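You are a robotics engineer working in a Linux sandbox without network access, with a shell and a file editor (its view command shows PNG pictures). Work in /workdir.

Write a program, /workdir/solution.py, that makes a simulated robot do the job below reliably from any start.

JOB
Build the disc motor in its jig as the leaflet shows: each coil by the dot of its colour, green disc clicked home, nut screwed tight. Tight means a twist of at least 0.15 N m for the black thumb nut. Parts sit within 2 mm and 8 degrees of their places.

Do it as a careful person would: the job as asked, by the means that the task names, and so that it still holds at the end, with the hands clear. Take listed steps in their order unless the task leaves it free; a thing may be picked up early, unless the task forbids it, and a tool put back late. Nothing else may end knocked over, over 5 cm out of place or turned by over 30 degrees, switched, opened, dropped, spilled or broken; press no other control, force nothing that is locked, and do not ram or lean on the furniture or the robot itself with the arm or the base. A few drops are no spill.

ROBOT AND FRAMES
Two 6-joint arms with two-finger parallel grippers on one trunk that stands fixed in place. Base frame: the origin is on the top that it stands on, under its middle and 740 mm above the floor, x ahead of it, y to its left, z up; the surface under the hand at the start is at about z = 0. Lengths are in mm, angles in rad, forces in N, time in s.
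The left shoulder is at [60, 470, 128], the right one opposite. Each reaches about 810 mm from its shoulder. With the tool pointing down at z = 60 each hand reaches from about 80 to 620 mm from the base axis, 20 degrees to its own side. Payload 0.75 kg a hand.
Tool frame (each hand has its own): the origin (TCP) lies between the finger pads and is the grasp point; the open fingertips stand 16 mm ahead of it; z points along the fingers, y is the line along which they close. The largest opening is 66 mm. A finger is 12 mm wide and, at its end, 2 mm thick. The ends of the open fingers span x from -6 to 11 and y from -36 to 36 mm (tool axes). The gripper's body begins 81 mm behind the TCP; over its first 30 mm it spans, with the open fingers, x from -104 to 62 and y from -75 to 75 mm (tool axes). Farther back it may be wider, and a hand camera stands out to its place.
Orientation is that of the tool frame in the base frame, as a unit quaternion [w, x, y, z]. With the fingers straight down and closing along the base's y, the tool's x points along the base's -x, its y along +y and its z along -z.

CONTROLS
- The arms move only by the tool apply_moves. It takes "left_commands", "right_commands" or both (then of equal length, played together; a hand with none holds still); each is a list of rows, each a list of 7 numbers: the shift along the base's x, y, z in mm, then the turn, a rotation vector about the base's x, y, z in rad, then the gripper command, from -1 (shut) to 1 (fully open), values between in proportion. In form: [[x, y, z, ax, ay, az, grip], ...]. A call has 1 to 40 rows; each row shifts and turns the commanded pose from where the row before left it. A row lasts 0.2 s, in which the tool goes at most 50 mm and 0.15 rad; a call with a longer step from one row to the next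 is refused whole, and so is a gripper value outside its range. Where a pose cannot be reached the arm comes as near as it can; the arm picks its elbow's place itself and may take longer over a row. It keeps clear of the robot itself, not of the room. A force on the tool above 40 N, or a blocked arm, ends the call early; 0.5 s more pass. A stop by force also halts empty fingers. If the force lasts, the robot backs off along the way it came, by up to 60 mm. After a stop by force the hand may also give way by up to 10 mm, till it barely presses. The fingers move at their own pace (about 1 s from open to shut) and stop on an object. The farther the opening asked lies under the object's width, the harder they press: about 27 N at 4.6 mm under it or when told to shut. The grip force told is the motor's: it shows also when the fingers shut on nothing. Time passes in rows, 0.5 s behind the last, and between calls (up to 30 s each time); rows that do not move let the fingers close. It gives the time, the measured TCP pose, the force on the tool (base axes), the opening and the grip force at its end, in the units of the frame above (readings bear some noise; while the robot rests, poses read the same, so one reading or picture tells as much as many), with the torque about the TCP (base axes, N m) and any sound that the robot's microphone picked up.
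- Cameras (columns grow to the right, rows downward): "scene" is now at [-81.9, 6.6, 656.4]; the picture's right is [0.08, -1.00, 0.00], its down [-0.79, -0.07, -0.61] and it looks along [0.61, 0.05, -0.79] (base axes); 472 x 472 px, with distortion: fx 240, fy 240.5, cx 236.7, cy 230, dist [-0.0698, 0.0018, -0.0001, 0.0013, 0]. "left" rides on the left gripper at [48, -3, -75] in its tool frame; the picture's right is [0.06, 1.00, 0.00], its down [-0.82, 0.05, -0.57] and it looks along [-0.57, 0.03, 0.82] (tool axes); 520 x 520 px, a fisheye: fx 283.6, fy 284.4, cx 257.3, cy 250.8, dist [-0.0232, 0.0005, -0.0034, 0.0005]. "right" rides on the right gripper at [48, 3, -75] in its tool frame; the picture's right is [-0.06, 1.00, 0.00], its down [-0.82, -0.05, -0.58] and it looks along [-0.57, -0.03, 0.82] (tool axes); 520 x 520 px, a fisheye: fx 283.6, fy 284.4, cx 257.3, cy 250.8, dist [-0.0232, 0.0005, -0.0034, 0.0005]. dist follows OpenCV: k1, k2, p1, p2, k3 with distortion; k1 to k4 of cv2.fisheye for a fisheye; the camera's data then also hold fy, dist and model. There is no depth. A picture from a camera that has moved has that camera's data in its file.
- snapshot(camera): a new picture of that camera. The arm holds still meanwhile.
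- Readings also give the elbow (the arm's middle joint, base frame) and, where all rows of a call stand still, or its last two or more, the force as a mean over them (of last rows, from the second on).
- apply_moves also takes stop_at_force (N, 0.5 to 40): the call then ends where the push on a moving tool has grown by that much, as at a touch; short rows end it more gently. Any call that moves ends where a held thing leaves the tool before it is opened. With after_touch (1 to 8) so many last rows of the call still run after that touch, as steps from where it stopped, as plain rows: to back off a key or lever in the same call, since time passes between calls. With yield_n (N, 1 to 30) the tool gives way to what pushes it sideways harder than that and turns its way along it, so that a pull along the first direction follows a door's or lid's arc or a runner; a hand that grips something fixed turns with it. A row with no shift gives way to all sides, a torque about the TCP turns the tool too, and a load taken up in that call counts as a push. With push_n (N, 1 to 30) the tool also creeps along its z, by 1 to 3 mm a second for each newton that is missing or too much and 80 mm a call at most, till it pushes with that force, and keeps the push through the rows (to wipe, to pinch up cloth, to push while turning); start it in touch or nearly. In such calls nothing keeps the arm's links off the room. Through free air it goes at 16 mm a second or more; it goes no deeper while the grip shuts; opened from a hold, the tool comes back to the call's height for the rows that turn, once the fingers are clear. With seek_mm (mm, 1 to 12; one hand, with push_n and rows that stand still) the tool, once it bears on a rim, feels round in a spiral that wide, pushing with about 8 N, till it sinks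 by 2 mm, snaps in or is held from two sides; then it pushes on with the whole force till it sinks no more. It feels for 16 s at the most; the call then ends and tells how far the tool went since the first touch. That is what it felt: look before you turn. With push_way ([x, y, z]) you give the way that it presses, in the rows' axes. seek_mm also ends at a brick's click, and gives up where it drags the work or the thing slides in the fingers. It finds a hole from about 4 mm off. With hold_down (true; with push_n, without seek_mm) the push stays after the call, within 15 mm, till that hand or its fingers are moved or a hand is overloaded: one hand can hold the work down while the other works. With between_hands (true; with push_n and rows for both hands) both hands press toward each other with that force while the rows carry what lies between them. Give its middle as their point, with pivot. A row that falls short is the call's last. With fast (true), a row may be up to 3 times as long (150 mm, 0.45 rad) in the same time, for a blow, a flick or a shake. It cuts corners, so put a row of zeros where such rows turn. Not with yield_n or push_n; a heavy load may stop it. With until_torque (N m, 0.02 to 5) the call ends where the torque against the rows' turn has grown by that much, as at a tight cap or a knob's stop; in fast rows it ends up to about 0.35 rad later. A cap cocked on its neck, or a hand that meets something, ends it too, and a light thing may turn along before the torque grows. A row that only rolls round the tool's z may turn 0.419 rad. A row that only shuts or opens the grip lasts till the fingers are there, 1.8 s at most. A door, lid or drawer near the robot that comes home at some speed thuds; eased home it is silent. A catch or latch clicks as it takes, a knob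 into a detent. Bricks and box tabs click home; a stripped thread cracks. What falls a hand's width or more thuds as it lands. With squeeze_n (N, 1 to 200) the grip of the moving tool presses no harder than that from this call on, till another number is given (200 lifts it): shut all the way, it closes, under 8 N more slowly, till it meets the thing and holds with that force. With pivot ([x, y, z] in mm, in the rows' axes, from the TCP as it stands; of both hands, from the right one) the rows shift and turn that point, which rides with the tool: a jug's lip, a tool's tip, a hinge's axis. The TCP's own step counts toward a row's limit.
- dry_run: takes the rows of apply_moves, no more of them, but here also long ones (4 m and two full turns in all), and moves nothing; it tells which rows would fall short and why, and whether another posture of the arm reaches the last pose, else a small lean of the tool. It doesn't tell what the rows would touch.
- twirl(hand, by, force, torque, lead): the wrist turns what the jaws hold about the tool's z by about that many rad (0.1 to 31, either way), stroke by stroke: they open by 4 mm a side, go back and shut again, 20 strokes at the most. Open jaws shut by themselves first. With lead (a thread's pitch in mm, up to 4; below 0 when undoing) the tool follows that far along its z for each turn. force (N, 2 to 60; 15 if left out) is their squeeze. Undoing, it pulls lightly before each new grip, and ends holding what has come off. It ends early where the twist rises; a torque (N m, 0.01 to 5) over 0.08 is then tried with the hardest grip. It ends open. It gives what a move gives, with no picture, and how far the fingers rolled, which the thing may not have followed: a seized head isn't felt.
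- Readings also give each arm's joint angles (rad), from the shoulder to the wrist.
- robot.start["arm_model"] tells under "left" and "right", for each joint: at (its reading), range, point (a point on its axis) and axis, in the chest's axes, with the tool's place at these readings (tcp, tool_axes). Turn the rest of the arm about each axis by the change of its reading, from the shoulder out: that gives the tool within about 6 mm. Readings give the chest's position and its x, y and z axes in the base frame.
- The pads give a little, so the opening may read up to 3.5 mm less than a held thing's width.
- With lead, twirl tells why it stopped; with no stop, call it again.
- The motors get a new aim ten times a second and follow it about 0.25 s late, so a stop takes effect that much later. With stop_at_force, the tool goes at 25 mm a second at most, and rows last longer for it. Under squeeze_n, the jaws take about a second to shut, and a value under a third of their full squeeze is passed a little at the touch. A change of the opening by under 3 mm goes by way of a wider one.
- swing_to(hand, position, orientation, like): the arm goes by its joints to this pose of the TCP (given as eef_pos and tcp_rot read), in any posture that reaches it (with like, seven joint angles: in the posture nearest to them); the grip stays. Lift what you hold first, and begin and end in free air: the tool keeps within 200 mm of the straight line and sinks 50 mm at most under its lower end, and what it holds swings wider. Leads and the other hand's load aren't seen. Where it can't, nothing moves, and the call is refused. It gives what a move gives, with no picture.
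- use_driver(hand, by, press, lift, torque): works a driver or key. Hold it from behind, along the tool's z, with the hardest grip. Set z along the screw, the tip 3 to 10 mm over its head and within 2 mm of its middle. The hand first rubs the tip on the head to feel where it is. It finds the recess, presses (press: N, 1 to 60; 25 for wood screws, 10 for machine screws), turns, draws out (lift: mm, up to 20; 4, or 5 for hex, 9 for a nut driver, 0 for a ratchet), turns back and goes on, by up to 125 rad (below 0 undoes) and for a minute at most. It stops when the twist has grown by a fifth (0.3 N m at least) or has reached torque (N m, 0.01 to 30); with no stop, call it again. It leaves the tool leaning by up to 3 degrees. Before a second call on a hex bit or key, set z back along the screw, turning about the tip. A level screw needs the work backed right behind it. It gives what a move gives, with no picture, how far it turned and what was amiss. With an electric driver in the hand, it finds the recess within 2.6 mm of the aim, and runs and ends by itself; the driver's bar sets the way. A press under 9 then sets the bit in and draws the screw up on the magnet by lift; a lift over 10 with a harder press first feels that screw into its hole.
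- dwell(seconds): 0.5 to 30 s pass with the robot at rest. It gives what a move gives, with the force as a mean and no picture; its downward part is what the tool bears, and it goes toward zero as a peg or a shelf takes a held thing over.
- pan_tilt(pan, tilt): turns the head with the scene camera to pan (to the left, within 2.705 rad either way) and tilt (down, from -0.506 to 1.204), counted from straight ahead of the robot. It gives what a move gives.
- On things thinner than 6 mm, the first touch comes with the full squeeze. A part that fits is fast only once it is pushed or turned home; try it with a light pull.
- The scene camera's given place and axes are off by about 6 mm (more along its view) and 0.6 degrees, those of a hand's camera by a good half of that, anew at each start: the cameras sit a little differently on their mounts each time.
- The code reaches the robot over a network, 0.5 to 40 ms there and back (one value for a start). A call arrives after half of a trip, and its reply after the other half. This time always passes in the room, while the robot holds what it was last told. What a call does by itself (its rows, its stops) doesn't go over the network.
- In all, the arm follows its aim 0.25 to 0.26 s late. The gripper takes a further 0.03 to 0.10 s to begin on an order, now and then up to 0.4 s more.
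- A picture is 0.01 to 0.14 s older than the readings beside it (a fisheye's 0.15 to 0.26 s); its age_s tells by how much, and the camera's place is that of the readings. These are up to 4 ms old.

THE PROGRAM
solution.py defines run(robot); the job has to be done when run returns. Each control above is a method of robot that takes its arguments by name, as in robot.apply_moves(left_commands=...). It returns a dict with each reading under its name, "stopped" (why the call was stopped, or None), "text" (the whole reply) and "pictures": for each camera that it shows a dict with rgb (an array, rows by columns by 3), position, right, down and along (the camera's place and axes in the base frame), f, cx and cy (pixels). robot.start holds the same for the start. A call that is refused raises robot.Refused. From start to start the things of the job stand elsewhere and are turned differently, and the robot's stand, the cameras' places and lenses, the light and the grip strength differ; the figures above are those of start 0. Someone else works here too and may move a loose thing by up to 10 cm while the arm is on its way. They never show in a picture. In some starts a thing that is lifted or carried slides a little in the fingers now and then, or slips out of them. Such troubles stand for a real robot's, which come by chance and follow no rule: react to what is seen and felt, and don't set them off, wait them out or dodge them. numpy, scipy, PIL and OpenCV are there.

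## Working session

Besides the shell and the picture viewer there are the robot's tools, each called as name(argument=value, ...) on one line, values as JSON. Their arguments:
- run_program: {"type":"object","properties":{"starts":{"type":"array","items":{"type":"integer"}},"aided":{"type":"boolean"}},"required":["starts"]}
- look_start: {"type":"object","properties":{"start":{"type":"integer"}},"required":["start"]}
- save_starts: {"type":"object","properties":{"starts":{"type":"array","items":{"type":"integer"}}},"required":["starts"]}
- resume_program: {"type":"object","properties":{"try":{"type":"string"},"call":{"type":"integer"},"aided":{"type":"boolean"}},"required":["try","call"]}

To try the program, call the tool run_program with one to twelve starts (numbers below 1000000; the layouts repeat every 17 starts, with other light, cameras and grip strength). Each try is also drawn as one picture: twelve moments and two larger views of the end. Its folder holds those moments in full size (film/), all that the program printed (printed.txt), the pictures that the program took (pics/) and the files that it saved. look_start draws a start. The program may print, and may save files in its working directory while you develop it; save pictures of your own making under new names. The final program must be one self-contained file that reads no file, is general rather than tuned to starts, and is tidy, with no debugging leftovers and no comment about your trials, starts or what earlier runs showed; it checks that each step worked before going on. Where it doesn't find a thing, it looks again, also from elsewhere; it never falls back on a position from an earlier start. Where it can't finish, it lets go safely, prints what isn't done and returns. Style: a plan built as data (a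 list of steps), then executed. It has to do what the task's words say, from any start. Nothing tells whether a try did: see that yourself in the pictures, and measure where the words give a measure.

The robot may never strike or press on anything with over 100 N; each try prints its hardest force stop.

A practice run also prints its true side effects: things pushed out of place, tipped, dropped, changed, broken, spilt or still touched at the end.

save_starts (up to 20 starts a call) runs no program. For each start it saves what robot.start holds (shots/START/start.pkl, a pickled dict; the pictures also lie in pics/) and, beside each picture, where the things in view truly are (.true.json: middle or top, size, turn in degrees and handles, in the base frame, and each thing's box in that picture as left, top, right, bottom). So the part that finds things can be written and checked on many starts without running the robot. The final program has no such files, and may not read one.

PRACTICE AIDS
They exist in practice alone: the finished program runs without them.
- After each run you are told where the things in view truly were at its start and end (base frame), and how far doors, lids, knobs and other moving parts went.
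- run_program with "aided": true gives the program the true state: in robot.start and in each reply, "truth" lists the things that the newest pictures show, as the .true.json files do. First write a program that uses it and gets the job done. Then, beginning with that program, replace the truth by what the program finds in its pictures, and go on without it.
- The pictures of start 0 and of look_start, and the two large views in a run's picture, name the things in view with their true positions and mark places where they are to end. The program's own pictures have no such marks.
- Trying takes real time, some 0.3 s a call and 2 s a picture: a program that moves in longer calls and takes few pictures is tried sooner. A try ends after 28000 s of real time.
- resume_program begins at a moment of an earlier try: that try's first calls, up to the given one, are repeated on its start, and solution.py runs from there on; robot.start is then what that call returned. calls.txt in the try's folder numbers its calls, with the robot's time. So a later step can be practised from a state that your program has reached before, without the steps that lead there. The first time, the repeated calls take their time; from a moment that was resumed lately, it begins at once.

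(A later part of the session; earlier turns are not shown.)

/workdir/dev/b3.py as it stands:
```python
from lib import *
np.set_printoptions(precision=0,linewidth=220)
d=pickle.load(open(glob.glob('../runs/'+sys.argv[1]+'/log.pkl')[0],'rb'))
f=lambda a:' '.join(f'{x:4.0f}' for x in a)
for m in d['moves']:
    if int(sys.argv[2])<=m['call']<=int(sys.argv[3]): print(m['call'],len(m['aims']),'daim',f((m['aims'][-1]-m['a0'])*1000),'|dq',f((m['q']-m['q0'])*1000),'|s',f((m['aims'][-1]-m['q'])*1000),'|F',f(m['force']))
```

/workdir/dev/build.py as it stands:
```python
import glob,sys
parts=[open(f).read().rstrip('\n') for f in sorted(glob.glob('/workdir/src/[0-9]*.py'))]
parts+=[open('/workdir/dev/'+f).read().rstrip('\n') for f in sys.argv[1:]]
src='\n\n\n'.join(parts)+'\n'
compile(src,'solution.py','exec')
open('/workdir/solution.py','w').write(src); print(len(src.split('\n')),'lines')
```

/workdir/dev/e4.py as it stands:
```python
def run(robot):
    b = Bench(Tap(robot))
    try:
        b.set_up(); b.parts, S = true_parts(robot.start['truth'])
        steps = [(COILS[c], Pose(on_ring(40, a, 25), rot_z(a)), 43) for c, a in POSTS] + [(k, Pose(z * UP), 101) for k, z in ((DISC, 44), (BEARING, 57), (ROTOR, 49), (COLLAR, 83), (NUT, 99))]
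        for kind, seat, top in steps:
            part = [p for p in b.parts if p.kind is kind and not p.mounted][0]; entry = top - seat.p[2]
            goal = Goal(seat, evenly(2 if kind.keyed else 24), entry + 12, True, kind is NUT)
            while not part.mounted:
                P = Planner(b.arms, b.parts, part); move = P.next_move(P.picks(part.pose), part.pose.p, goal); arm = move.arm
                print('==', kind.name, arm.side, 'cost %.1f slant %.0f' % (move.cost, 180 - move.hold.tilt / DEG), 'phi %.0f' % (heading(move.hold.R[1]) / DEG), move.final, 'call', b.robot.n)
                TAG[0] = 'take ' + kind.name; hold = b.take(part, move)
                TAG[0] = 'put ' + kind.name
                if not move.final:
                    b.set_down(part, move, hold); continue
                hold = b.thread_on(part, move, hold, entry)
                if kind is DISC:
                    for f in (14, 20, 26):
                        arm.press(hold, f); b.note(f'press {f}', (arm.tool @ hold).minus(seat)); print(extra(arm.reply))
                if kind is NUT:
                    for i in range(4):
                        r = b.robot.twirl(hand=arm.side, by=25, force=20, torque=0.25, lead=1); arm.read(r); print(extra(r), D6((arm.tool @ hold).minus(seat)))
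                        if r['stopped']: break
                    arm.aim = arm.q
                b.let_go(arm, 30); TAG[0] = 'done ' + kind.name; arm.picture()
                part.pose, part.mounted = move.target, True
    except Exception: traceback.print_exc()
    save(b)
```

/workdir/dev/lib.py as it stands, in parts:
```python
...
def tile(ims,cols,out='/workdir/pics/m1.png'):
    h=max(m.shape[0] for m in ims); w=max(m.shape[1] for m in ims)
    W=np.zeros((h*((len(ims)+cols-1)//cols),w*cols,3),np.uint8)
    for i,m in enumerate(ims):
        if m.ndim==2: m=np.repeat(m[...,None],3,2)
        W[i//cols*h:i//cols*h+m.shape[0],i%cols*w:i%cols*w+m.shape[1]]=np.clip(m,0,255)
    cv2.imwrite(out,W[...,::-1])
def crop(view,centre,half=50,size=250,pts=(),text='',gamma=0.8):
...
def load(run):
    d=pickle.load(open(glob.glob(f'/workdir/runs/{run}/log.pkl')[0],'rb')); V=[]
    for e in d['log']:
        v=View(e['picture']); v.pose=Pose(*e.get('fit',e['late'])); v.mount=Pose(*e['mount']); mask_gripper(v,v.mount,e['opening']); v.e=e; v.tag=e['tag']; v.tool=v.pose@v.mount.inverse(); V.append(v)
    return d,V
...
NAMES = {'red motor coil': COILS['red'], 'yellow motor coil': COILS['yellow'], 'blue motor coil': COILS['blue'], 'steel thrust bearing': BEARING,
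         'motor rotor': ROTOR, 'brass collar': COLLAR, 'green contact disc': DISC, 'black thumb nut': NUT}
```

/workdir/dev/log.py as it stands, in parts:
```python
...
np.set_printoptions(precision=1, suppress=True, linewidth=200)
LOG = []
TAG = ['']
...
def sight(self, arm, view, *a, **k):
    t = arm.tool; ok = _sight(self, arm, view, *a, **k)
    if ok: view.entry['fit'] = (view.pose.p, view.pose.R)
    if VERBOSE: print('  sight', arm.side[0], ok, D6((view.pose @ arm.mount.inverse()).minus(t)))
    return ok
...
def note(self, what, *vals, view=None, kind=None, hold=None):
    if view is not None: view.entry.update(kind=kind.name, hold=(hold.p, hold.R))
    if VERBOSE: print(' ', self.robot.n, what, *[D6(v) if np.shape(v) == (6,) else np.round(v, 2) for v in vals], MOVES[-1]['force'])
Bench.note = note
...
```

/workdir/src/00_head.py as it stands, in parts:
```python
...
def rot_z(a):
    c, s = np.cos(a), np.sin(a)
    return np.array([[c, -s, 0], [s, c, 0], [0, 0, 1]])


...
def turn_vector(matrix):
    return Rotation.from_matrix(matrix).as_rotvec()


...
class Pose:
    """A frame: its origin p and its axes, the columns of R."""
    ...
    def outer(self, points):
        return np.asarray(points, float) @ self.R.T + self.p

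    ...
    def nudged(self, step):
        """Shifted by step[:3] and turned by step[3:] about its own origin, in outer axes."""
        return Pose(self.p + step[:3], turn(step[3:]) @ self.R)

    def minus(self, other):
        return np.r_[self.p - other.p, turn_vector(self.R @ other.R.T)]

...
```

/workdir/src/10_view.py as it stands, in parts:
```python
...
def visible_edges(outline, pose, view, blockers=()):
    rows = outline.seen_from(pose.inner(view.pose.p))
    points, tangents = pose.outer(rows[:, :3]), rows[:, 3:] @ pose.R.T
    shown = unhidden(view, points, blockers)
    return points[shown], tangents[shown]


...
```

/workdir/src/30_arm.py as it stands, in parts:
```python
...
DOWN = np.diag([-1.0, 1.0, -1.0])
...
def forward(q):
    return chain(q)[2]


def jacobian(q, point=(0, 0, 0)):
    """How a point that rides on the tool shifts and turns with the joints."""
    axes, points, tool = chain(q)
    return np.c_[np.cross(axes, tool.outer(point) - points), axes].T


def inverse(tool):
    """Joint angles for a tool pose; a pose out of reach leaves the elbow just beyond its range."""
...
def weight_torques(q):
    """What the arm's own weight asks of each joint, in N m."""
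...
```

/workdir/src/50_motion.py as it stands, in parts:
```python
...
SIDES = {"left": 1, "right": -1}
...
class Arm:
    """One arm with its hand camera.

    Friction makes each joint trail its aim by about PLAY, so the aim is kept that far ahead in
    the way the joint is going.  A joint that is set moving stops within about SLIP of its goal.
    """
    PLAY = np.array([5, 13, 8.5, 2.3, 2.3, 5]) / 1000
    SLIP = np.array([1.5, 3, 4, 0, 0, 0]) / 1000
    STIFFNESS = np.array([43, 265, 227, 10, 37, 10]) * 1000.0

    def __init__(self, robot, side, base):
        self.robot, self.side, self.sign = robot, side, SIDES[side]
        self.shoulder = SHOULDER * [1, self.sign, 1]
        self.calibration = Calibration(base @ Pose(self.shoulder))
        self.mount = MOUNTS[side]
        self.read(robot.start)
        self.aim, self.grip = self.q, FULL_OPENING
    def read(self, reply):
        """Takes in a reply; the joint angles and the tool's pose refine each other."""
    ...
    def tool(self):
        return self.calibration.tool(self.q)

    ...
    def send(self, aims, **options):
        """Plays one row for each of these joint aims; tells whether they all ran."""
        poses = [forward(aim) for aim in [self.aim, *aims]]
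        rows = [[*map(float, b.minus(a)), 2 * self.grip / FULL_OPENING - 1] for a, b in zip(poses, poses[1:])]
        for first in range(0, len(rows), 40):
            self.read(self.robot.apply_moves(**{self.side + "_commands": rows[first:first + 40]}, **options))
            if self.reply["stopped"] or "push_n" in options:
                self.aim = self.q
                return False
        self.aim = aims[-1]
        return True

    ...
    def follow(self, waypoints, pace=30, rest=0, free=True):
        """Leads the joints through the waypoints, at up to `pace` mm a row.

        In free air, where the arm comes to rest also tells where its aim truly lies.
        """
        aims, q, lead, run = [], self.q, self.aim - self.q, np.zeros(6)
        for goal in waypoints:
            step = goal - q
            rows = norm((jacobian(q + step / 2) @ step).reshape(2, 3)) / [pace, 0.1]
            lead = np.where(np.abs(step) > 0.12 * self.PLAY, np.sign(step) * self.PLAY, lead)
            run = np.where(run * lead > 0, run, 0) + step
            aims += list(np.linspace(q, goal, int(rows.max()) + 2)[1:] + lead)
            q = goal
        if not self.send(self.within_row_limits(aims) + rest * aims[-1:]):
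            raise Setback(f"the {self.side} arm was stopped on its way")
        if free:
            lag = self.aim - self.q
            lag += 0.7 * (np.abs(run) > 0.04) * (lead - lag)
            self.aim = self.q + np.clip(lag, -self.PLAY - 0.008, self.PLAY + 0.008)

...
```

```bash
cd /workdir/dev && sed -e 's/\[[-0-9.]*, [-0-9.]*, [-0-9.]*\]$//; s/  */ /g' ../runs/013*/printed.txt | sed -n 7,95p; python - <<'E'
from lib import *
d,V=load('013*')
for m in d['moves'][-3:]: print(m['stopped'],m['opening'],[l for l in m['text'].split('\n') if not l.startswith(('left','right','chest','head'))])
print([(i,v.tag) for i,v in enumerate(V)][-14:])
ims=[]
for i in (13,14,15,26,-10,-9,-8,-7,-5,-4,-2,-1):
    v=V[i]; K=[k for k in NAMES.values() if k.name in v.tag][0]
    pts=[visible_edges(K.outline,v.tool@Pose(*v.e['hold']),v)[0]] if 'hold' in v.e else []
    ims.append(crop(v,v.tool.outer([0,0,15]),100 if K.radius<20 else 200,330,pts,text=f"{i} {v.tag} {v.e['call']}"))
tile(ims,4)
E
```

```text
== red coil right cost 1.1 slant 24 phi -90 True call 16
 23 at part [-0.4 0.2 0.7 0.1 0.1 -0.6] 0.69 [-0. 0.9 0.3 -0.5 -0. -0.2] 
 26 held [-1.7 0.4 2. -0.5 -1.8 -0.1] 0.7 22.6 
 28 held [ 2.2 -0.1 -2.6 0.3 1.4 -0. ] 0.66 22.6 
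 sight r True [-0.3 0.9 -0.6 -0.2 -0. -0.1]
 37 settled [-1. -0.7 22.9 -0.1 0.4 0.1] 
 38 sunk [-0.6 -0.6 17.3 -0.6 0.9 -0.2] 
 46 settled [-0.3 0.4 23.9 -1.1 1.4 0.4] 
 47 sunk [-0.2 -0.7 14. -1.8 2.1 0.2] 
 48 slid [ 0.8 0.6 11.2 0.1 -0.1 -0.1] 
 49 slid [ 0.5 0.6 9.1 0.2 -0.1 0.2] 
 56 settled [-0.1 -0. 16.3 -1.4 0.4 0.3] 
 57 sunk [ 0.1 -0.4 5.4 -2.1 1.1 -0.2] 
 58 slid [ 0.6 -0.3 1.1 -2.3 1.1 -0.3] 
 59 pressed [ 0.7 -0.9 1. -3. 0.3 0.8] 
== yellow coil right cost 2.0 slant 24 phi 90 True call 63
 73 at part [ 2.3 2.6 1.5 0.7 -1.3 -1. ] 0.64 [-0.6 0.2 -0.9 0.3 0.3 0.2] 
 76 held [-0.4 3.1 -0.5 -0.2 1.9 0.7] 0.73 22.6 
 78 held [-0.1 -0.2 -0.7 0.6 -1.3 0.3] 0.8 22.6 
 sight r True [-0.5 0.1 -0.2 0. 0.2 0.1]
 87 settled [-0.6 1.2 23.1 0.2 0.1 0.2] 
 88 sunk [-0.3 0.5 16.4 -0.3 0.9 -0.2] 
 97 settled [-0.7 1.2 21.4 -0.5 1.4 0.7] 
 98 sunk [-0.2 2.4 18.4 -0.1 1.4 0.8] 
 107 settled [-0.2 2. 26.7 -0.2 1.4 1.1] 
 108 sunk [ 0.8 3.7 18.4 -0.4 1.9 0.3] 
 117 settled [-0.9 1.4 25.6 0.3 0.8 0.4] 
 118 sunk [ 0.3 2.5 18.4 0.2 0.9 -0.1] 
 127 settled [ 0. 1.2 22.8 -0.5 1.5 0.7] 
 128 sunk [ 0.8 2. 18.4 -0.5 1.7 0.3] 
 130 pressed [12.2 -5. 19. -1.9 -0.7 1.1] 
== blue coil right cost 1.8 slant 12 phi -90 True call 134
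 150 at part [ 2.6 -3.9 1. -0.9 -0.6 0.2] 0.72 [-0.9 -0. -1.1 0.4 0.1 -0.5] 
 153 held [-0.5 1.9 -0.6 -0.5 0.5 0.5] 0.68 22.6 
 155 held [ 0.2 0.2 -0.1 -0.5 0.3 0.1] 0.74 22.6 
 sight r True [-0.1 -0.4 -0.4 -0.1 0.3 -0.1]
 161 settled [-0.6 0.4 20.4 0.5 0.7 -0.1] 
 162 sunk [ 0.3 0.2 10.1 -0.1 0.7 -0.1] 
 163 slid [-0.2 0.3 -0.1 -0.5 1. -0.1] 
 164 pressed [-0.2 0.2 -0.6 -0.4 1. 0.3] 
== red coil left cost 0.4 slant 12 phi -90 True call 168
 176 at part [ 1.7 -2. 1.8 -1.4 -0.7 -0. ] 0.69 [ 0.6 -0.5 -1.2 0.3 0.5 -0.2] 
 179 held [-0.5 -0. 0.6 -0.4 -1.2 -0.1] 0.73 22.6 
 181 held [ 0.2 -0.2 -0.9 0.6 -0.7 -0.1] 0.73 22.6 
 sight l True [-0.4 -0.2 -0.1 -0.1 0. -0.1]
 190 settled [-1.8 1.1 24.2 0.5 1. -0.4] 
 191 sunk [-2.7 0.2 17.3 0.7 1.4 -0.3] 
 200 settled [-1.4 0.4 20.2 1.6 1.5 -0.6] 
 201 sunk [-0.8 -1.2 8.6 1.7 1.9 -0.2] 
 202 slid [-0.7 -1.4 -0.5 2. 2.1 -0.2] 
 203 pressed [-0.5 -1.3 -0.8 1.9 1.9 -0.5] 
== yellow coil right cost 0.4 slant 12 phi -90 True call 207
 220 at part [ 1. -0.6 1.5 -0.6 0.5 -0.1] 0.7 [-0.8 -1. -1.8 0.1 0.1 0. ] 
 223 held [-0.1 0. -0.4 1.1 0.1 0.2] 0.71 22.6 
 225 held [ 0. 0.2 1.3 -0.5 -1.5 -0.4] 0.71 20.7 
 sight r True [-0.1 0.2 0.1 0.2 -0.1 -0.2]
 234 settled [-1.6 -0.9 18.9 -0.7 0.8 0.1] 
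 235 sunk [-1. -0.6 9.8 -1.3 0.9 0.2] 
 236 slid [-0.9 -0.5 -0.6 -2. 1.1 0.3] 
 237 pressed [-0.9 -0.4 -0.5 -1.3 2.1 -0.5] 
== blue coil left cost 5.9 slant 34 phi -0 True call 241
 252 at part [ 0.7 -2.6 0.8 -1.4 -0.6 0.5] 0.7 [ 0.8 -0.4 -0.3 -0.3 0.5 0.1] 
 255 held [-0.5 -0.9 -1.2 0.5 -2.9 -0.7] 0.72 25.0 
 258 held [ 0.1 0.2 -0.1 -0.9 0.1 -0.3] 0.76 25.0 
 sight l True [ 0.9 0.5 -0.5 0.3 -0.2 0.1]
 265 settled [-0.6 -0.7 22.5 0.1 0.4 0. ] 
 266 sunk [-0.9 -1.6 17.7 -0.1 0.6 0.1] 
 275 settled [-0.5 -1.5 22.7 0.7 0.4 -0. ] 
 276 sunk [ 1. -6.4 18.4 -0.1 0.4 -0. ] 
 285 settled [-0.2 -0.4 19.6 2.4 1. 0. ] 
 286 sunk [-0.4 -0.5 16.4 2.5 1.4 0.2] 
 291 settled [-0.3 0.3 18. 1. 0.4 -0.2] 
 292 sunk [-1.2 1. 8.7 1.5 1.1 0.4] 
 293 slid [-0.8 -0.3 4.7 1.3 1.2 0.1] 
 294 slid [-0.8 -0.3 4.7 1.3 1.2 0. ] 
 303 settled [-0.5 -0.3 7.5 1.7 1.3 0.1] 
 304 sunk [-0.7 -0.2 4.6 1.9 1.1 0.1] 
 306 pressed [-1.9 1.4 5.8 2. 2.2 0.6] 
== green disc right cost 0.5 slant 12 phi 45 True call 310
 324 at part [ 2. -0.7 0.9 -0.2 -0.6 0.2] 0.73 [ 0.6 -1.3 -2. -0.6 0.2 0. ] 
 327 held [ 0.2 -1.9 -0.1 0.3 -0.2 0.1] 0.66 28.9 
 329 held [-0.3 -0.4 0.8 -0.4 0.5 -0.1] 0.78 28.5 
 sight r False [ 0. 0. 0. -0. 0. 0.]
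 338 settled [ 0.3 -2. 60.2 -0.6 0.2 0.1] 
 339 sunk [ 1.1 -3.9 49.9 -1.7 0.5 0.1] 
 340 slid [ 1. -1.3 37.1 -0.4 0. 0. ] 
 341 slid [ 0.2 -2.2 24.8 -0.6 0.1 -0.1] 
 342 slid [-0.2 -1.9 12.3 -0.3 0. -0.3] 
 343 slid [-0.8 -0.8 4.4 -0.3 0.1 -0.2] 
None 42.5 ['time: 444.6']
None 42.5 ['time: 446.1']
stopped in row 2 (right hand): the held thing left the tool; the commanded pose is now the measured one 0.0 ['time: 447.3', 'stopped in row 2 (right hand): the held thing left the tool; the commanded pose is now the measured one']
[(28, 'take blue coil'), (29, 'take blue coil'), (30, 'put blue coil'), (31, 'done blue coil'), (32, 'take green disc'), (33, 'take green disc'), (34, 'put green disc'), (35, 'done green disc'), (36, 'take bearing'), (37, 'take bearing'), (38, 'put bearing'), (39, 'done bearing'), (40, 'take rotor'), (41, 'take rotor')]
```

View /workdir/pics/m1.png

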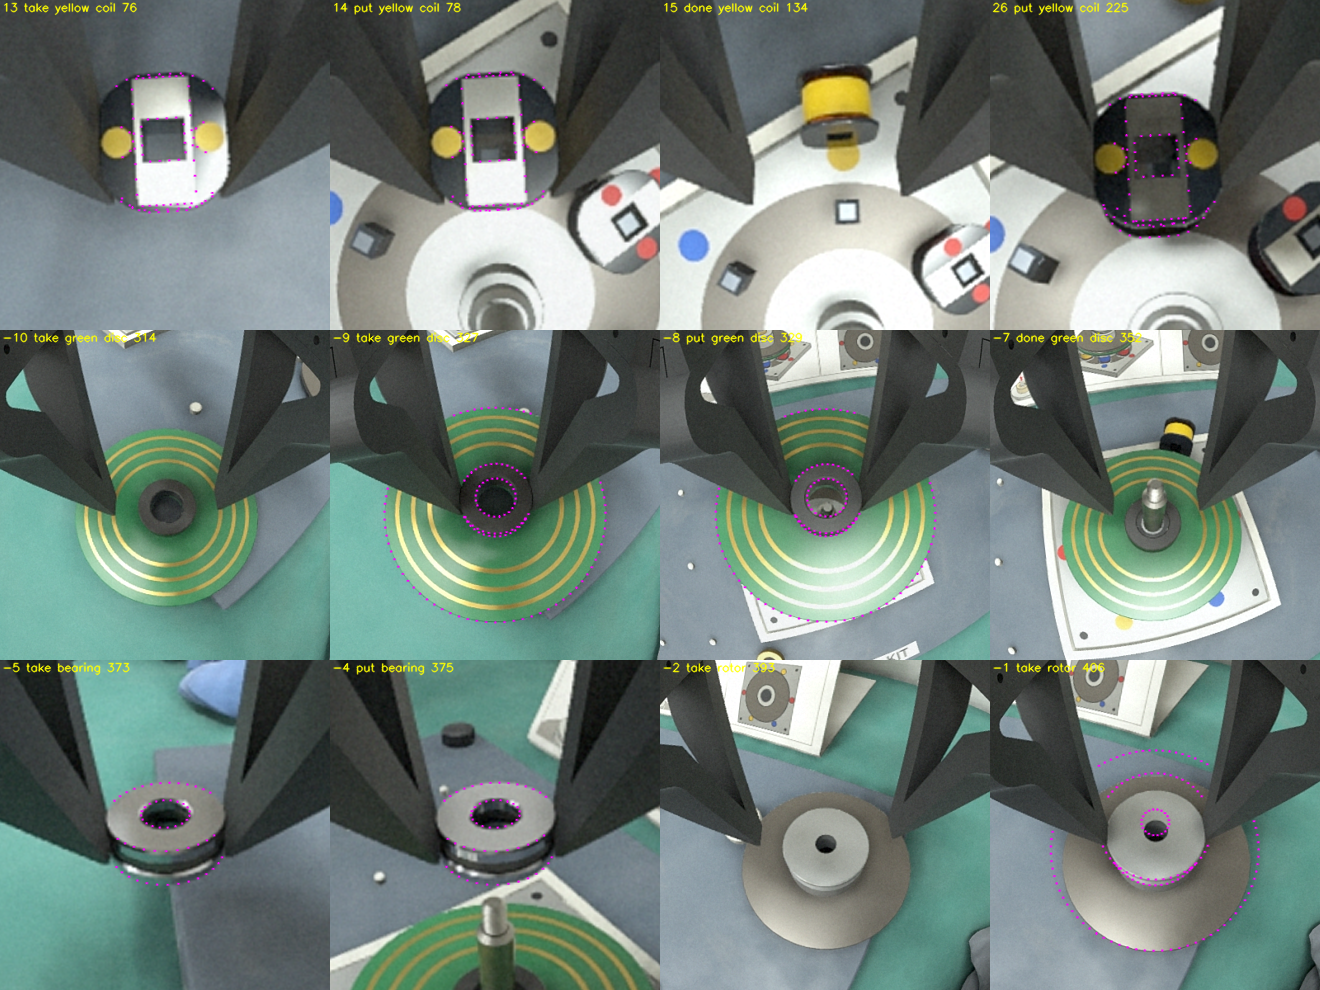

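```bash
cd /workdir/dev && python b3.py 013* 77 97| cut -c1-108; echo; python b3.py 013* 142 150| cut -c1-108; python b3.py 013* 182 190| cut -c1-108;  python b3.py 013* 400 407; grep -A6 "343 *slid" ../runs/013*/printed.txt; python - <<'E'
from lib import *
d=pickle.load(open(glob.glob('../runs/013*/log.pkl')[0],'rb'))
for m in d['moves']:
    x=[l for l in m['text'].split('\n') if not l.startswith(('left','right','chest','head','time'))]
    if x: print(m['call'],x)
E
```

```text
77 15 daim -395 -263  457   85  269 -1115 |dq -402 -283  423  107  295 -1107 |s    5    8   17  -20  -24   -
79 2 daim    8    8   25   10  -39  -33 |dq    0   10   15   12  -24  -40 |s    6    6   22   -6  -23    0 |
80 1 daim    0    0    0   -3    2   10 |dq    1    1    7   -2   -9    2 |s    4    5    9   -8    2    9 |
81 1 daim    0  -22    0   -1   -9    0 |dq    1   -1    2    0   -6    2 |s    4  -16    7   -9   -0    7 |
82 1 daim    0   -1    0   -1   -4    1 |dq   -0    0   -1   -1   -2   -1 |s    4  -18    8   -8   -2    9 |
83 1 daim    0    0    0    0    5   -1 |dq    0   -5    1   -2   -2    0 |s    4  -13    7   -6    5    8 |
84 1 daim    0    0    0   -2   -2    1 |dq    0   -0    1    0   -0    0 |s    4  -12    6   -8    4    8 |
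85 1 daim    0    0    0   -0   -1    0 |dq   -0   -0    0   -0    0   -0 |s    4  -12    6   -8    3    8 |
86 1 daim    0    0    0    0   -0   -0 |dq    0   -0   -0    0   -0    0 |s    4  -12    6   -7    3    8 |
87 1 daim    0    0    0   -0    0    0 |dq   -0   -0   -0    0    0    0 |s    4  -12    6   -8    3    8 |
88 4 daim    0   48    0    2  -14    0 |dq   -3   16   -3    3    0    3 |s    6   20    9   -8  -12    5 |
89 1 daim   -0  -40  -26    4   28    6 |dq    1    1  -24    2   21    6 |s    6  -22    8   -6   -5    6 |
90 1 daim    0    0    0   -5   17  -15 |dq    0   -7   -2   -0    9   -5 |s    6  -14   10  -10    4   -4 |
91 1 daim    0   34    0   -2    3   10 |dq   -0    5    1   -3    4    0 |s    6   15    9   -9    3    6 |
92 1 daim    0    0    0    1    1    0 |dq    0    3    0   -0    0   -0 |s    6   12    9   -8    4    6 |
93 1 daim    0    0    0    0   -1    0 |dq    0    0    0    0   -0   -0 |s    6   12    9   -8    3    6 |
94 1 daim    0    0    0   -0   -1   -0 |dq   -0    0    0    0    1    0 |s    6   12    8   -8    2    6 |
95 1 daim    0    0    0    0   -0   -0 |dq    0    1   -0    0    0   -0 |s    6   11    9   -8    2    6 |
96 1 daim    0    0    0   -0   -4   -0 |dq    0    2    1   -0    0   -0 |s    6    9    8   -8   -3    6 |
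97 1 daim    0    0    0    0   -2  -12 |dq   -0   -0    0    0   -3   -4 |s    6   10    8   -8   -2   -2 |

142 1 daim    0    0    0    1    0   -1 |dq   -0   -0   -0    0    2   -0 |s   -4  -18    7    7   -9   -7 
143 1 daim    0    0    0    1    1   -1 |dq   -0   -0   -0   -0   -0   -0 |s   -4  -17    8    8   -9   -8 
144 1 daim    0    0    0    0    0   -0 |dq   -0   -0   -0    0    0    0 |s   -4  -17    8    8   -8   -8 
145 1 daim    0   -0    0   -0    0    0 |dq   -0   -0   -0   -0    0   -0 |s   -4  -17    8    8   -9   -8 
146 1 daim    0   -0    0    0    0   -0 |dq   -0   -1    0   -0   -1   -0 |s   -4  -16    8    9   -8   -8 
147 1 daim    0   -0    0   -0   -0   -0 |dq   -0   -0   -1   -0    0   -0 |s   -4  -16    8    9   -9   -8 
148 1 daim    0    0    0   -0   -1   -0 |dq    0   -1    0    0    0    0 |s   -4  -15    8    9  -10   -9 
149 2 daim    0   35    0  -12    4    0 |dq   -1    2    2  -12   -4   -1 |s   -3   18    6    9   -2   -8 
150 1 daim    0   -2    0  -12   -2    0 |dq    0    0    0    0    0    0 |s   -3   17    6   -3   -4   -8 
182 1 daim   -7   12  -10   31  -12  -19 |dq   -1   18  -20   19    2    0 |s  -11    8   -4   13  -11  -15 
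183 1 daim    0    0    0  -17    5   20 |dq   -3    3   -4   -7    3    6 |s   -8    5    0    0   -9    1 
184 1 daim    0  -21    0   11    6  -15 |dq    0    0   -9    3    9   -2 |s   -8  -16    9    8  -12  -12 
185 1 daim    0    0    0    0    8   -1 |dq   -0   -0    1    4   -3   -4 |s   -8  -16    8    5    1   -9 
186 1 daim    0    0    0    1    3   -1 |dq   -0   -0   -0    0   12   -1 |s   -8  -15    9    6   -8   -9 
187 1 daim    0    0    0    2   -2   -1 |dq    0   -0   -0   -0    0   -0 |s   -8  -15    9    8  -10  -10 
188 1 daim    0    0    0   -0    0   -0 |dq    0   -0   -0   -2    0    0 |s   -8  -15    9   10  -10  -10 
189 1 daim    0    0    0   -1    0    1 |dq   -0   -0   -0    1   -0   -0 |s   -8  -15    9    8   -9  -10 
190 1 daim    0    0    0    0    0   -0 |dq    0    0   -0    0   -0    0 |s   -8  -15    9    8   -9  -10 
400 1 daim    0    0    0   -0   -0    0 |dq    0   -0    0   -1    0    1 |s   -7    9   -2   -4   -5    8 |F   -1   -1    1
401 1 daim    0    0    0   -0   -0    0 |dq    0    0    0    0   -0    0 |s   -7    9   -2   -4   -6    8 |F   -1   -1    1
402 1 daim    0  -26    0    0    1   -0 |dq    0   -6   -0   -2    3    2 |s   -8  -10   -2   -2   -7    6 |F    0    0   -1
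403 3 daim    0   41    0   -3   -4    0 |dq   -1   19   -0   -4   -3    2 |s   -7   13   -2   -1   -8    4 |F   -2   -0    1
404 2 daim    0    0    0    0    0    0 |dq    0    1   -0    0    0    0 |s   -7   12   -1   -1   -8    4 |F   -3   -1    2
405 5 daim    0  -63  -38    0   80   -1 |dq   -0  -43  -26    3   72   -0 |s   -7   -8  -14   -4    0    3 |F   -0    0   -3
407 14 daim  543  432 -912   -7  647  -59 |dq   -0   -9   -7   -0    2   -4 |s  536  433 -919  -11  646  -52 |F   -0    1    1
  343   slid [-0.8 -0.8  4.4 -0.3  0.1 -0.2] [0.2, 0.5, 0.3]
  344   slid [-0.8 -0.9  0.1 -0.3 -0.2 -0.1] [0.4, 1.5, 3.6]
  345 pressed [-0.6 -0.8 -1.1 -0.5 -0.8  0.5] [1.2, 6.4, 7.5]
  346 press 14 [-0.2 -1.  -1.2 -1.6 -1.8 31.5] [-3.1, 4.5, 13.7]
right joints allow a turn about the tool's z of: [1.92, -4.189]
  347 press 20 [ 0.2 -1.1 -1.3 -2.6 -3.  32.7] [-3.7, 6.0, 15.6]
right joints allow a turn about the tool's z of: [1.92, -4.189]
345 ['heard: snap']
407 ['stopped in row 2 (right hand): the held thing left the tool; the commanded pose is now the measured one']
```

```bash
cd /workdir/dev && python b3.py 013* 344 351; cat > b10.py <<'E'
from lib import *
d=pickle.load(open(glob.glob('../runs/013*/log.pkl')[0],'rb'))
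for m in d['moves']:
    if 344<=m['call']<=351: print(m['call'],m['moment'],m['opening'])
f=lambda a:' '.join(f'{x:4.0f}' for x in a)
for side in ('right','left'):
    M=[m for m in d['moves'] if m['side']==side and not m['stopped']]; C=forward(M[0]['a0']); rows=[]
    for i,m in enumerate(M):
        C=C.nudged(forward(m['aims'][-1]).minus(forward(m['a0'])))
        s=inverse(C)-m['q']; m['s']=s
    for m,n in zip(M,M[1:]):
        if len(m['aims'])>8 and side=='right':
            A=m['aims']; k=len(A)-1
            while np.allclose(A[k],A[k-1]): k-=1
            print(m['call'],len(A)-1-k,'last',f((A[k]-A[k-1])*1000),'| s',f(m['s']*1000),'| w',f(weight_torques(m['q'])[1:]*100),'| cart',f(jacobian(m['q'])@m['s']*[1,1,1,1000,1000,1000]))
E
python b10.py
```

```text
344 3 daim    0   13    0   -8   -3    0 |dq    2    3    9   -3  -14   -2 |s    2   23   -3   -1    6   -9 |F    0    2    4
345 3 daim   -8   -9   12  -30  -11    9 |dq    5   -1    3  -10   -7   -3 |s  -11   15    6  -20    2    3 |F    1    6    8
346 3 daim    0   10   10  -30  -10   -3 |dq   11   -2    1  -25   -3   -0 |s  -21   27   16  -25   -4    0 |F   -3    4   14
347 3 daim    6    8    8  -37   -6   -0 |dq   13   -2    1  -29   -4   -0 |s  -28   37   22  -33   -7    0 |F   -4    6   16
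348 3 daim    8    8    8  -32   -6   -0 |dq   12   -3    4  -30   -8   -5 |s  -32   49   26  -35   -4    5 |F   -4    5   22
349 3 daim   32  -49  -26   35    4   -5 |dq    1   -0    1   -4   -2   -1 |s   -1    0   -1    4    2    1 |F    2    4   -1
350 2 daim    0    0    0    0    0    0 |dq   -0   -0    0   -0    0   -0 |s   -1    0   -1    4    2    1 |F    2    4   -0
351 4 daim    0  -43  -62   -7   84   11 |dq    0  -31  -55   -7   85    5 |s   -1  -11   -7    4    0    7 |F    0   -0   -3
344 [0.05, 0.12, -0.06] 28.5
345 [0.08, 0.19, 0.01] 28.5
346 [0.27, 0.19, -0.14] 28.5
347 [0.29, 0.24, -0.06] 28.5
348 [0.29, 0.31, -0.04] 28.5
349 [-0.02, 0.0, 0.02] 28.5
350 [0.03, 0.02, -0.01] 37.4
351 [0.09, 0.02, 0.04] 37.4
1 0 last  -60  -65   71   -0   -8  -59 | s    2   -7   34  -16  -30   -2 | w  255  373    0    8    0 | cart   -0   -3   -9  -15   -5    1
10 2 last   64   44   -9   -1  -41  -13 | s    9   12  -14  -21   -7   12 | w  602  359   -1   13    0 | cart    3    4   -0   -3  -21    4
13 2 last   19   18  -13  -25   -2  127 | s   10   26  -31  -12    8   22 | w  653  352   13    9   -1 | cart    1    8   -2   -5   -9   -9
15 2 last  -11    1   -1   10    0 -109 | s    7    5    4  -28  -36   22 | w  668  353   -6    9   -0 | cart    5    4   -3    7  -37   -5
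17 2 last    0   17   37    9  -52  -18 | s    8   -4   24  -27  -42   19 | w  889  385  -18   26   -0 | cart    2    1   -5   -2  -28  -12
27 2 last    0   32   31   20  -59  -29 | s   16   12   -2  -34  -28   32 | w  576  342  -16   22   -0 | cart    2    4   -4   -6  -26   -4
64 2 last    0   12   45    8  -54  -19 | s   -5  -20   38   34  -34  -30 | w  956  377  -10    9   -0 | cart   -2    2    2   30   18   15
77 2 last    0   22   33    4  -51  -21 | s   -9   21  -20   13   15  -21 | w  762  340  -15   -7   -0 | cart    3    1   -3    6   17   11
135 2 last   30   15  -22  -25  -22  131 | s   -5    2   -6   28  -23  -14 | w  862  364    2    4    0 | cart    1    6    1   35    9    2
154 2 last   -5    3   -6   -2   19  -99 | s   -1   12  -18   -9    3   -0 | w  902  359    1   -9   -0 | cart    3    1   -2   -4   -9    0
169 0 last  -48  -73   62   -5    0  -14 | s    8   -8   26  -20  -13   13 | w  246  373    6    8   -1 | cart   -2   -3   -6  -20    0   -8
209 2 last   52   49  -31   10  -21   81 | s  -17   31  -39   26    4  -16 | w  820  355   -1    0   -0 | cart    6    7   -4   12   22   -8
224 2 last    0   32    9   -1  -15   14 | s    3   -8   30  -25  -45   25 | w  759  343   12   -5    0 | cart    3    0   -4   18  -30   -0
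242 0 last  -38  -32   22    7    8   57 | s   15   -5   29  -11  -13   31 | w  250  372    9    6   -1 | cart   -3    1   -7  -14    5  -15
313 2 last   74   27   41    3  -50  -15 | s   24   37    4  -18  -26   28 | w  352  287    4   -8   -1 | cart   -1    2  -10  -22  -10    8
328 2 last   -7   49  -78   16   20   87 | s  -10   19  -31   13   14    1 | w  771  359    0   -5   -1 | cart    5    2   -0    5   12  -12
353 2 last    0   21   32    3  -53   -5 | s   16   14  -12  -30   -3   32 | w  864  383   -3   33   -0 | cart   -4    4   -4   -2  -17   -4
374 2 last  -40  -55   66   -6  -14   15 | s    9  -15    7  -38  -11   42 | w  592  383    2   36   -0 | cart    1   -1    5    8  -26  -16
392 2 last    0   28   36   -0  -64    0 | s   16   22    1  -27  -10   33 | w  531  334    4    7   -1 | cart    0    2   -8  -26   -2   -3
```

```bash
cd /workdir/dev && cat > b11.py <<'E'
from lib import *
from scipy.optimize import least_squares
f=lambda a:' '.join(f'{x:4.0f}' for x in a)
for run in ('013*','009*'):
  d=pickle.load(open(glob.glob(f'../runs/{run}/log.pkl')[0],'rb'))
  for side in ('right','left'):
    M=[m for m in d['moves'] if m['side']==side and not m['stopped']]; dp=np.zeros(3); dR=np.eye(3); rows=[]
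    for m in M:
        a,b=forward(m['a0']),forward(m['aims'][-1]); dp=dp+b.p-a.p; dR=b.R@a.R.T@dR
        if len(m['aims'])>5 and np.allclose(m['aims'][-1],m['aims'][-2]):
            A=m['aims']; k=len(A)-1
            while np.allclose(A[k],A[k-1]): k-=1
            rows.append((dp,dR,m['q'],A[k]-A[k-1]))
    if len(rows)<5: continue
    q0=M[0]['q0']
    def res(x,mode):
        out=[]
        for dp,dR,q,v in rows:
            o=x*(mode=='joint'); C=forward(q0+o)
            if mode=='start': C=C.nudged(x*[1e3,1e3,1e3,1,1,1])
            out.append(inverse(Pose(C.p+dp,dR@C.R))-q-o-np.sign(v)*Arm.PLAY)
        return np.r_[np.ravel(out),x*.05]
    for mode in ('none','joint','start'):
        r=least_squares(res,np.zeros(6),args=(mode,)); print(run,side,len(rows),mode,f(r.x*1000),'rms',f(np.sqrt((r.fun[:-6].reshape(-1,6)**2).mean(0))*1000))
    print('  cal',f(d['cal'][side][3:9]*1000), 'start tilt',f(turn_vector(forward(q0).R@DOWN.T)*1000))
E
python b11.py
```

```text
013* right 16 none    0    0    0    0    0    0 rms   12   14   18   25   23   25
013* right 16 joint   -4    0  -30    2    3    0 rms    5    8    7    3    7    5
013* right 16 start    1    1    5   21  -14    0 rms    6   12   16    3   11    5
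  cal  -18   -1   -2   75    6  -16 start tilt  -19   14    7
013* left 7 none    0    0    0    0    0    0 rms    3   10   22   11   22    5
013* left 7 joint   -3  -18    3   -1   -3    0 rms    4    8   10    3    5    3
013* left 7 start   -1   -1    1  -11  -11   -2 rms    3   12   14    3   12    3
  cal    2    0    0   -6    2  120 start tilt   13   17   -4
009* left 7 none    0    0    0    0    0    0 rms    6    7   26   15   13    9
009* left 7 joint   -5  -17   -3   -2   -1   -0 rms    3    9    5    3    5    2
009* left 7 start   -2    1   -3  -13   -1   -0 rms    3    8    7    7    6    3
  cal    4   -1    1  -17   16   34 start tilt   12   16   -1
```

```bash
cd /workdir/dev && python - <<'E'
from lib import *
o=[]
for s in range(17):
    class R: start=pickle.load(open(f'../shots/{s}/start.pkl','rb'))
    r=[]
    for h in SIDES:
        a=Arm(R,h,Pose()); r+=list(turn_vector(forward(a.q).R@DOWN.T)@rot_z(a.q[0])*1000)[1:2]+[weight_torques(a.q)[1],a.tool.p[2]]
    o.append(r)
print(np.array(o).T.round(0))
# stiffness
d=pickle.load(open(glob.glob('../runs/013*/log.pkl')[0],'rb'))
for m in d['moves']:
    if m['call'] in (59,130,306,345,346,347,348): print(m['call'],-(jacobian(m['q']).T@np.r_[np.array(m['force'])/1000,m['moment']]),(m['aims'][-1]-m['q'])*1000)
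E
```

```text
[[ 20.  21.  22.  21.  23.  18.  21.  21.  15.  21.  19.  21.  21.  21.  19.  20.  23.]
 [  4.   5.   7.   5.   6.   5.   5.   6.   2.   5.   5.   6.   5.   5.   5.   6.   6.]
 [301. 252. 225. 251. 225. 318. 226. 225. 271. 299. 287. 226. 226. 247. 320. 226. 226.]
 [ 19.  22.  23.  23.  24.  24.  23.  21.  23.  23.  24.  22.  23.  22.  24.  20.  19.]
 [  5.   7.   6.   8.   8.   7.   7.   7.   5.   7.   7.   7.   8.   7.   8.   7.   7.]
 [202. 225. 225. 224. 224. 224. 224. 225. 202. 266. 225. 250. 224. 224. 224. 252. 269.]]
59 [-0.9   0.95  0.98 -0.43  0.25 -0.04] [-11.11  13.09  13.62  -7.53   5.39  -0.49]
130 [-0.35  1.58  1.35 -0.47  0.26 -0.02] [  0.29  14.35   7.07 -12.84   4.39   7.31]
306 [-0.65  2.59  3.82 -0.35  1.83 -0.05] [-7.88 18.55 12.81 -8.72 14.76  0.79]
345 [-1.19  3.87  3.68 -0.89  0.96  0.02] [-10.7   14.63   5.86 -20.25   2.39   3.05]
346 [-2.24  6.68  4.33 -1.52  0.23 -0.1 ] [-21.28  26.86  15.65 -25.23  -4.49   0.16]
347 [-2.94  7.64  5.12 -1.74  0.4  -0.02] [-27.8   37.44  22.31 -32.81  -6.5    0.34]
348 [-2.79 10.57  6.58 -1.63  0.12 -0.01] [-32.08  49.02  26.24 -35.26  -4.47   5.4 ]
```

```bash
cd /workdir && python - <<'E'
s=open('src/50_motion.py').read()
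s=s.replace("STIFFNESS = np.array([43, 265, 227, 10, 37, 10]) * 1000.0","STIFFNESS = np.array([100, 230, 250, 70, 100, 30]) * 1000.0\n    SAG = np.array([0, 1.5, 3.3, 0, 0, 0]) / 1000")
s=s.replace("poses = [forward(aim) for aim in [self.aim, *aims]]","poses = [forward(aim - self.SAG * weight_torques(aim)) for aim in [self.aim, *aims]]")
s=s.replace("""            lead = np.where(np.abs(step) > 0.12 * self.PLAY, np.sign(step) * self.PLAY, lead)
            run = np.where(run * lead > 0, run, 0) + step
""","""            way = np.sign(step) * (np.abs(step) > 0.12 * self.PLAY)
            lead = np.where(way, way * np.maximum(way * lead, self.PLAY), lead)
            run = np.where(run * lead > 0, run, 0) + step
""")
s=s.replace("lag += 0.7 * (np.abs(run) > 0.04) * (lead - lag)","lag += 0.6 * (np.abs(run) > 0.025) * (np.sign(run) * self.PLAY - lag)")
open('src/50_motion.py','w').write(s)
E
sed -i 's/for f in (14, 20, 26):/for f in (14,):/; s/(arm.tool @ hold).minus(seat)/(arm.tool @ hold).minus(move.target)/' dev/e4.py
sed -i "s/for v in vals\], MOVES\[-1\]\['force'\])/for v in vals], file=NOTES, flush=True)/; s/^LOG = \[\]/LOG = []; NOTES = open('notes.txt', 'w')/; s/\.minus(t)))$/.minus(t)), file=NOTES)/" dev/log.py
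sed -i "s/'call', b.robot.n)/'call', b.robot.n, file=NOTES)/; s/traceback.print_exc()/print(traceback.format_exc()[-700:])/" dev/e4.py
python dev/build.py log.py e4.py
```

```text
1273 lines
```

run_program(starts=[20], aided=true)

```text
start 20: the program ran to its end; ended at 413 s after 332 calls; force stops 0; side effects: none; picture: runs/014_start20/film.png
truly, at the start (base frame, mm): red motor coil middle [423.0, -2.0, 25.0], turned -94.0 degrees; yellow motor coil middle [256.0, 116.0, 25.0], turned -70.0 degrees; blue motor coil middle [321.0, 32.0, 25.0], turned 96.0 degrees; red motor coil middle [312.0, 82.0, 25.0], turned 136.0 degrees; yellow motor coil middle [177.0, 46.0, 25.0], turned 142.0 degrees; blue motor coil middle [357.0, 137.0, 25.0], turned 31.0 degrees; steel thrust bearing middle [171.0, 114.0, 20.0], turned 27.0 degrees; motor rotor middle [378.0, -306.0, 32.0], turned -138.0 degrees; brass collar middle [215.0, -1.0, 20.0], turned -35.0 degrees; green contact disc middle [179.0, -284.0, 22.0], turned 101.0 degrees; black thumb nut middle [427.0, 172.0, 22.0], turned -147.0 degrees; motor stator middle [309.0, -75.0, 58.0], turned -90.0 degrees; motor board middle [309.0, -75.0, 12.0], turned -90.0 degrees; motor leaflet middle [579.0, -51.0, 133.0], turned -92.0 degrees; blue work shirt middle [276.0, 387.0, 44.0], its own corners (two of the hem, then the upper outer ends) [[183.0, 380.0, 3.0], [286.0, 405.0, 2.0], [195.0, 264.0, 12.0], [208.0, 447.0, 1.0]], the middle of its top edge [384.0, 356.0, 5.0], 12% lying open; grey work shirt middle [288.0, -521.0, 46.0], its own corners (two of the hem, then the upper outer ends) [[383.0, -563.0, 2.0], [354.0, -545.0, 2.0], [385.0, -482.0, 31.0], [383.0, -494.0, 4.0]],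 the middle of its top edge [230.0, -499.0, 80.0], 12% lying open
truly, at the end (base frame, mm): red motor coil middle [309.0, -116.0, 35.0], turned -90.0 degrees; yellow motor coil middle [343.0, -95.0, 35.0], turned -30.0 degrees; blue motor coil middle [274.0, -95.0, 35.0], turned -150.0 degrees; motor rotor middle [309.0, -75.0, 65.0], turned -105.0 degrees; brass collar middle [309.0, -75.0, 87.0], turned 0.0 degrees; green contact disc middle [309.0, -75.0, 51.0], turned 164.0 degrees; black thumb nut middle [199.0, -1.0, 22.0], turned -165.0 degrees; motor stator middle [309.0, -75.0, 58.0], turned -90.0 degrees; motor board middle [309.0, -75.0, 12.0], turned -90.0 degrees; grey work shirt middle [288.0, -521.0, 46.0], its own corners (two of the hem, then the upper outer ends) [[383.0, -563.0, 2.0], [354.0, -545.0, 2.0], [385.0, -482.0, 31.0], [383.0, -494.0, 4.0]], the middle of its top edge [230.0, -499.0, 80.0], 12% lying open; motor leaflet middle [579.0, -51.0, 133.0], turned -92.0 degrees; blue work shirt middle [276.0, 387.0, 44.0], its own corners (two of the hem, then the upper outer ends) [[183.0, 380.0, 3.0], [286.0, 405.0, 2.0], [195.0, 264.0, 12.0], [208.0, 447.0, 1.0]], the middle of its top edge [384.0, 356.0, 5.0], 12% lying open
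right joints allow a turn about the tool's z of: [3.84, -2.094]
Traceback (most recent call last):
  File "solution.py", line 1254, in run
    P = Planner(b.arms, b.parts, part); move = P.next_move(P.picks(part.pose), part.pose.p, goal); arm = move.arm
                                               ~~~~~~~~~~~^^^^^^^^^^^^^^^^^^^^^^^^^^^^^^^^^^^^^^^
  File "solution.py", line 1009, in next_move
    raise Setback(f"there is no way to handle the {self.kind.name} as it lies")
<run_path>.Setback: there is no way to handle the nut as it lies
```

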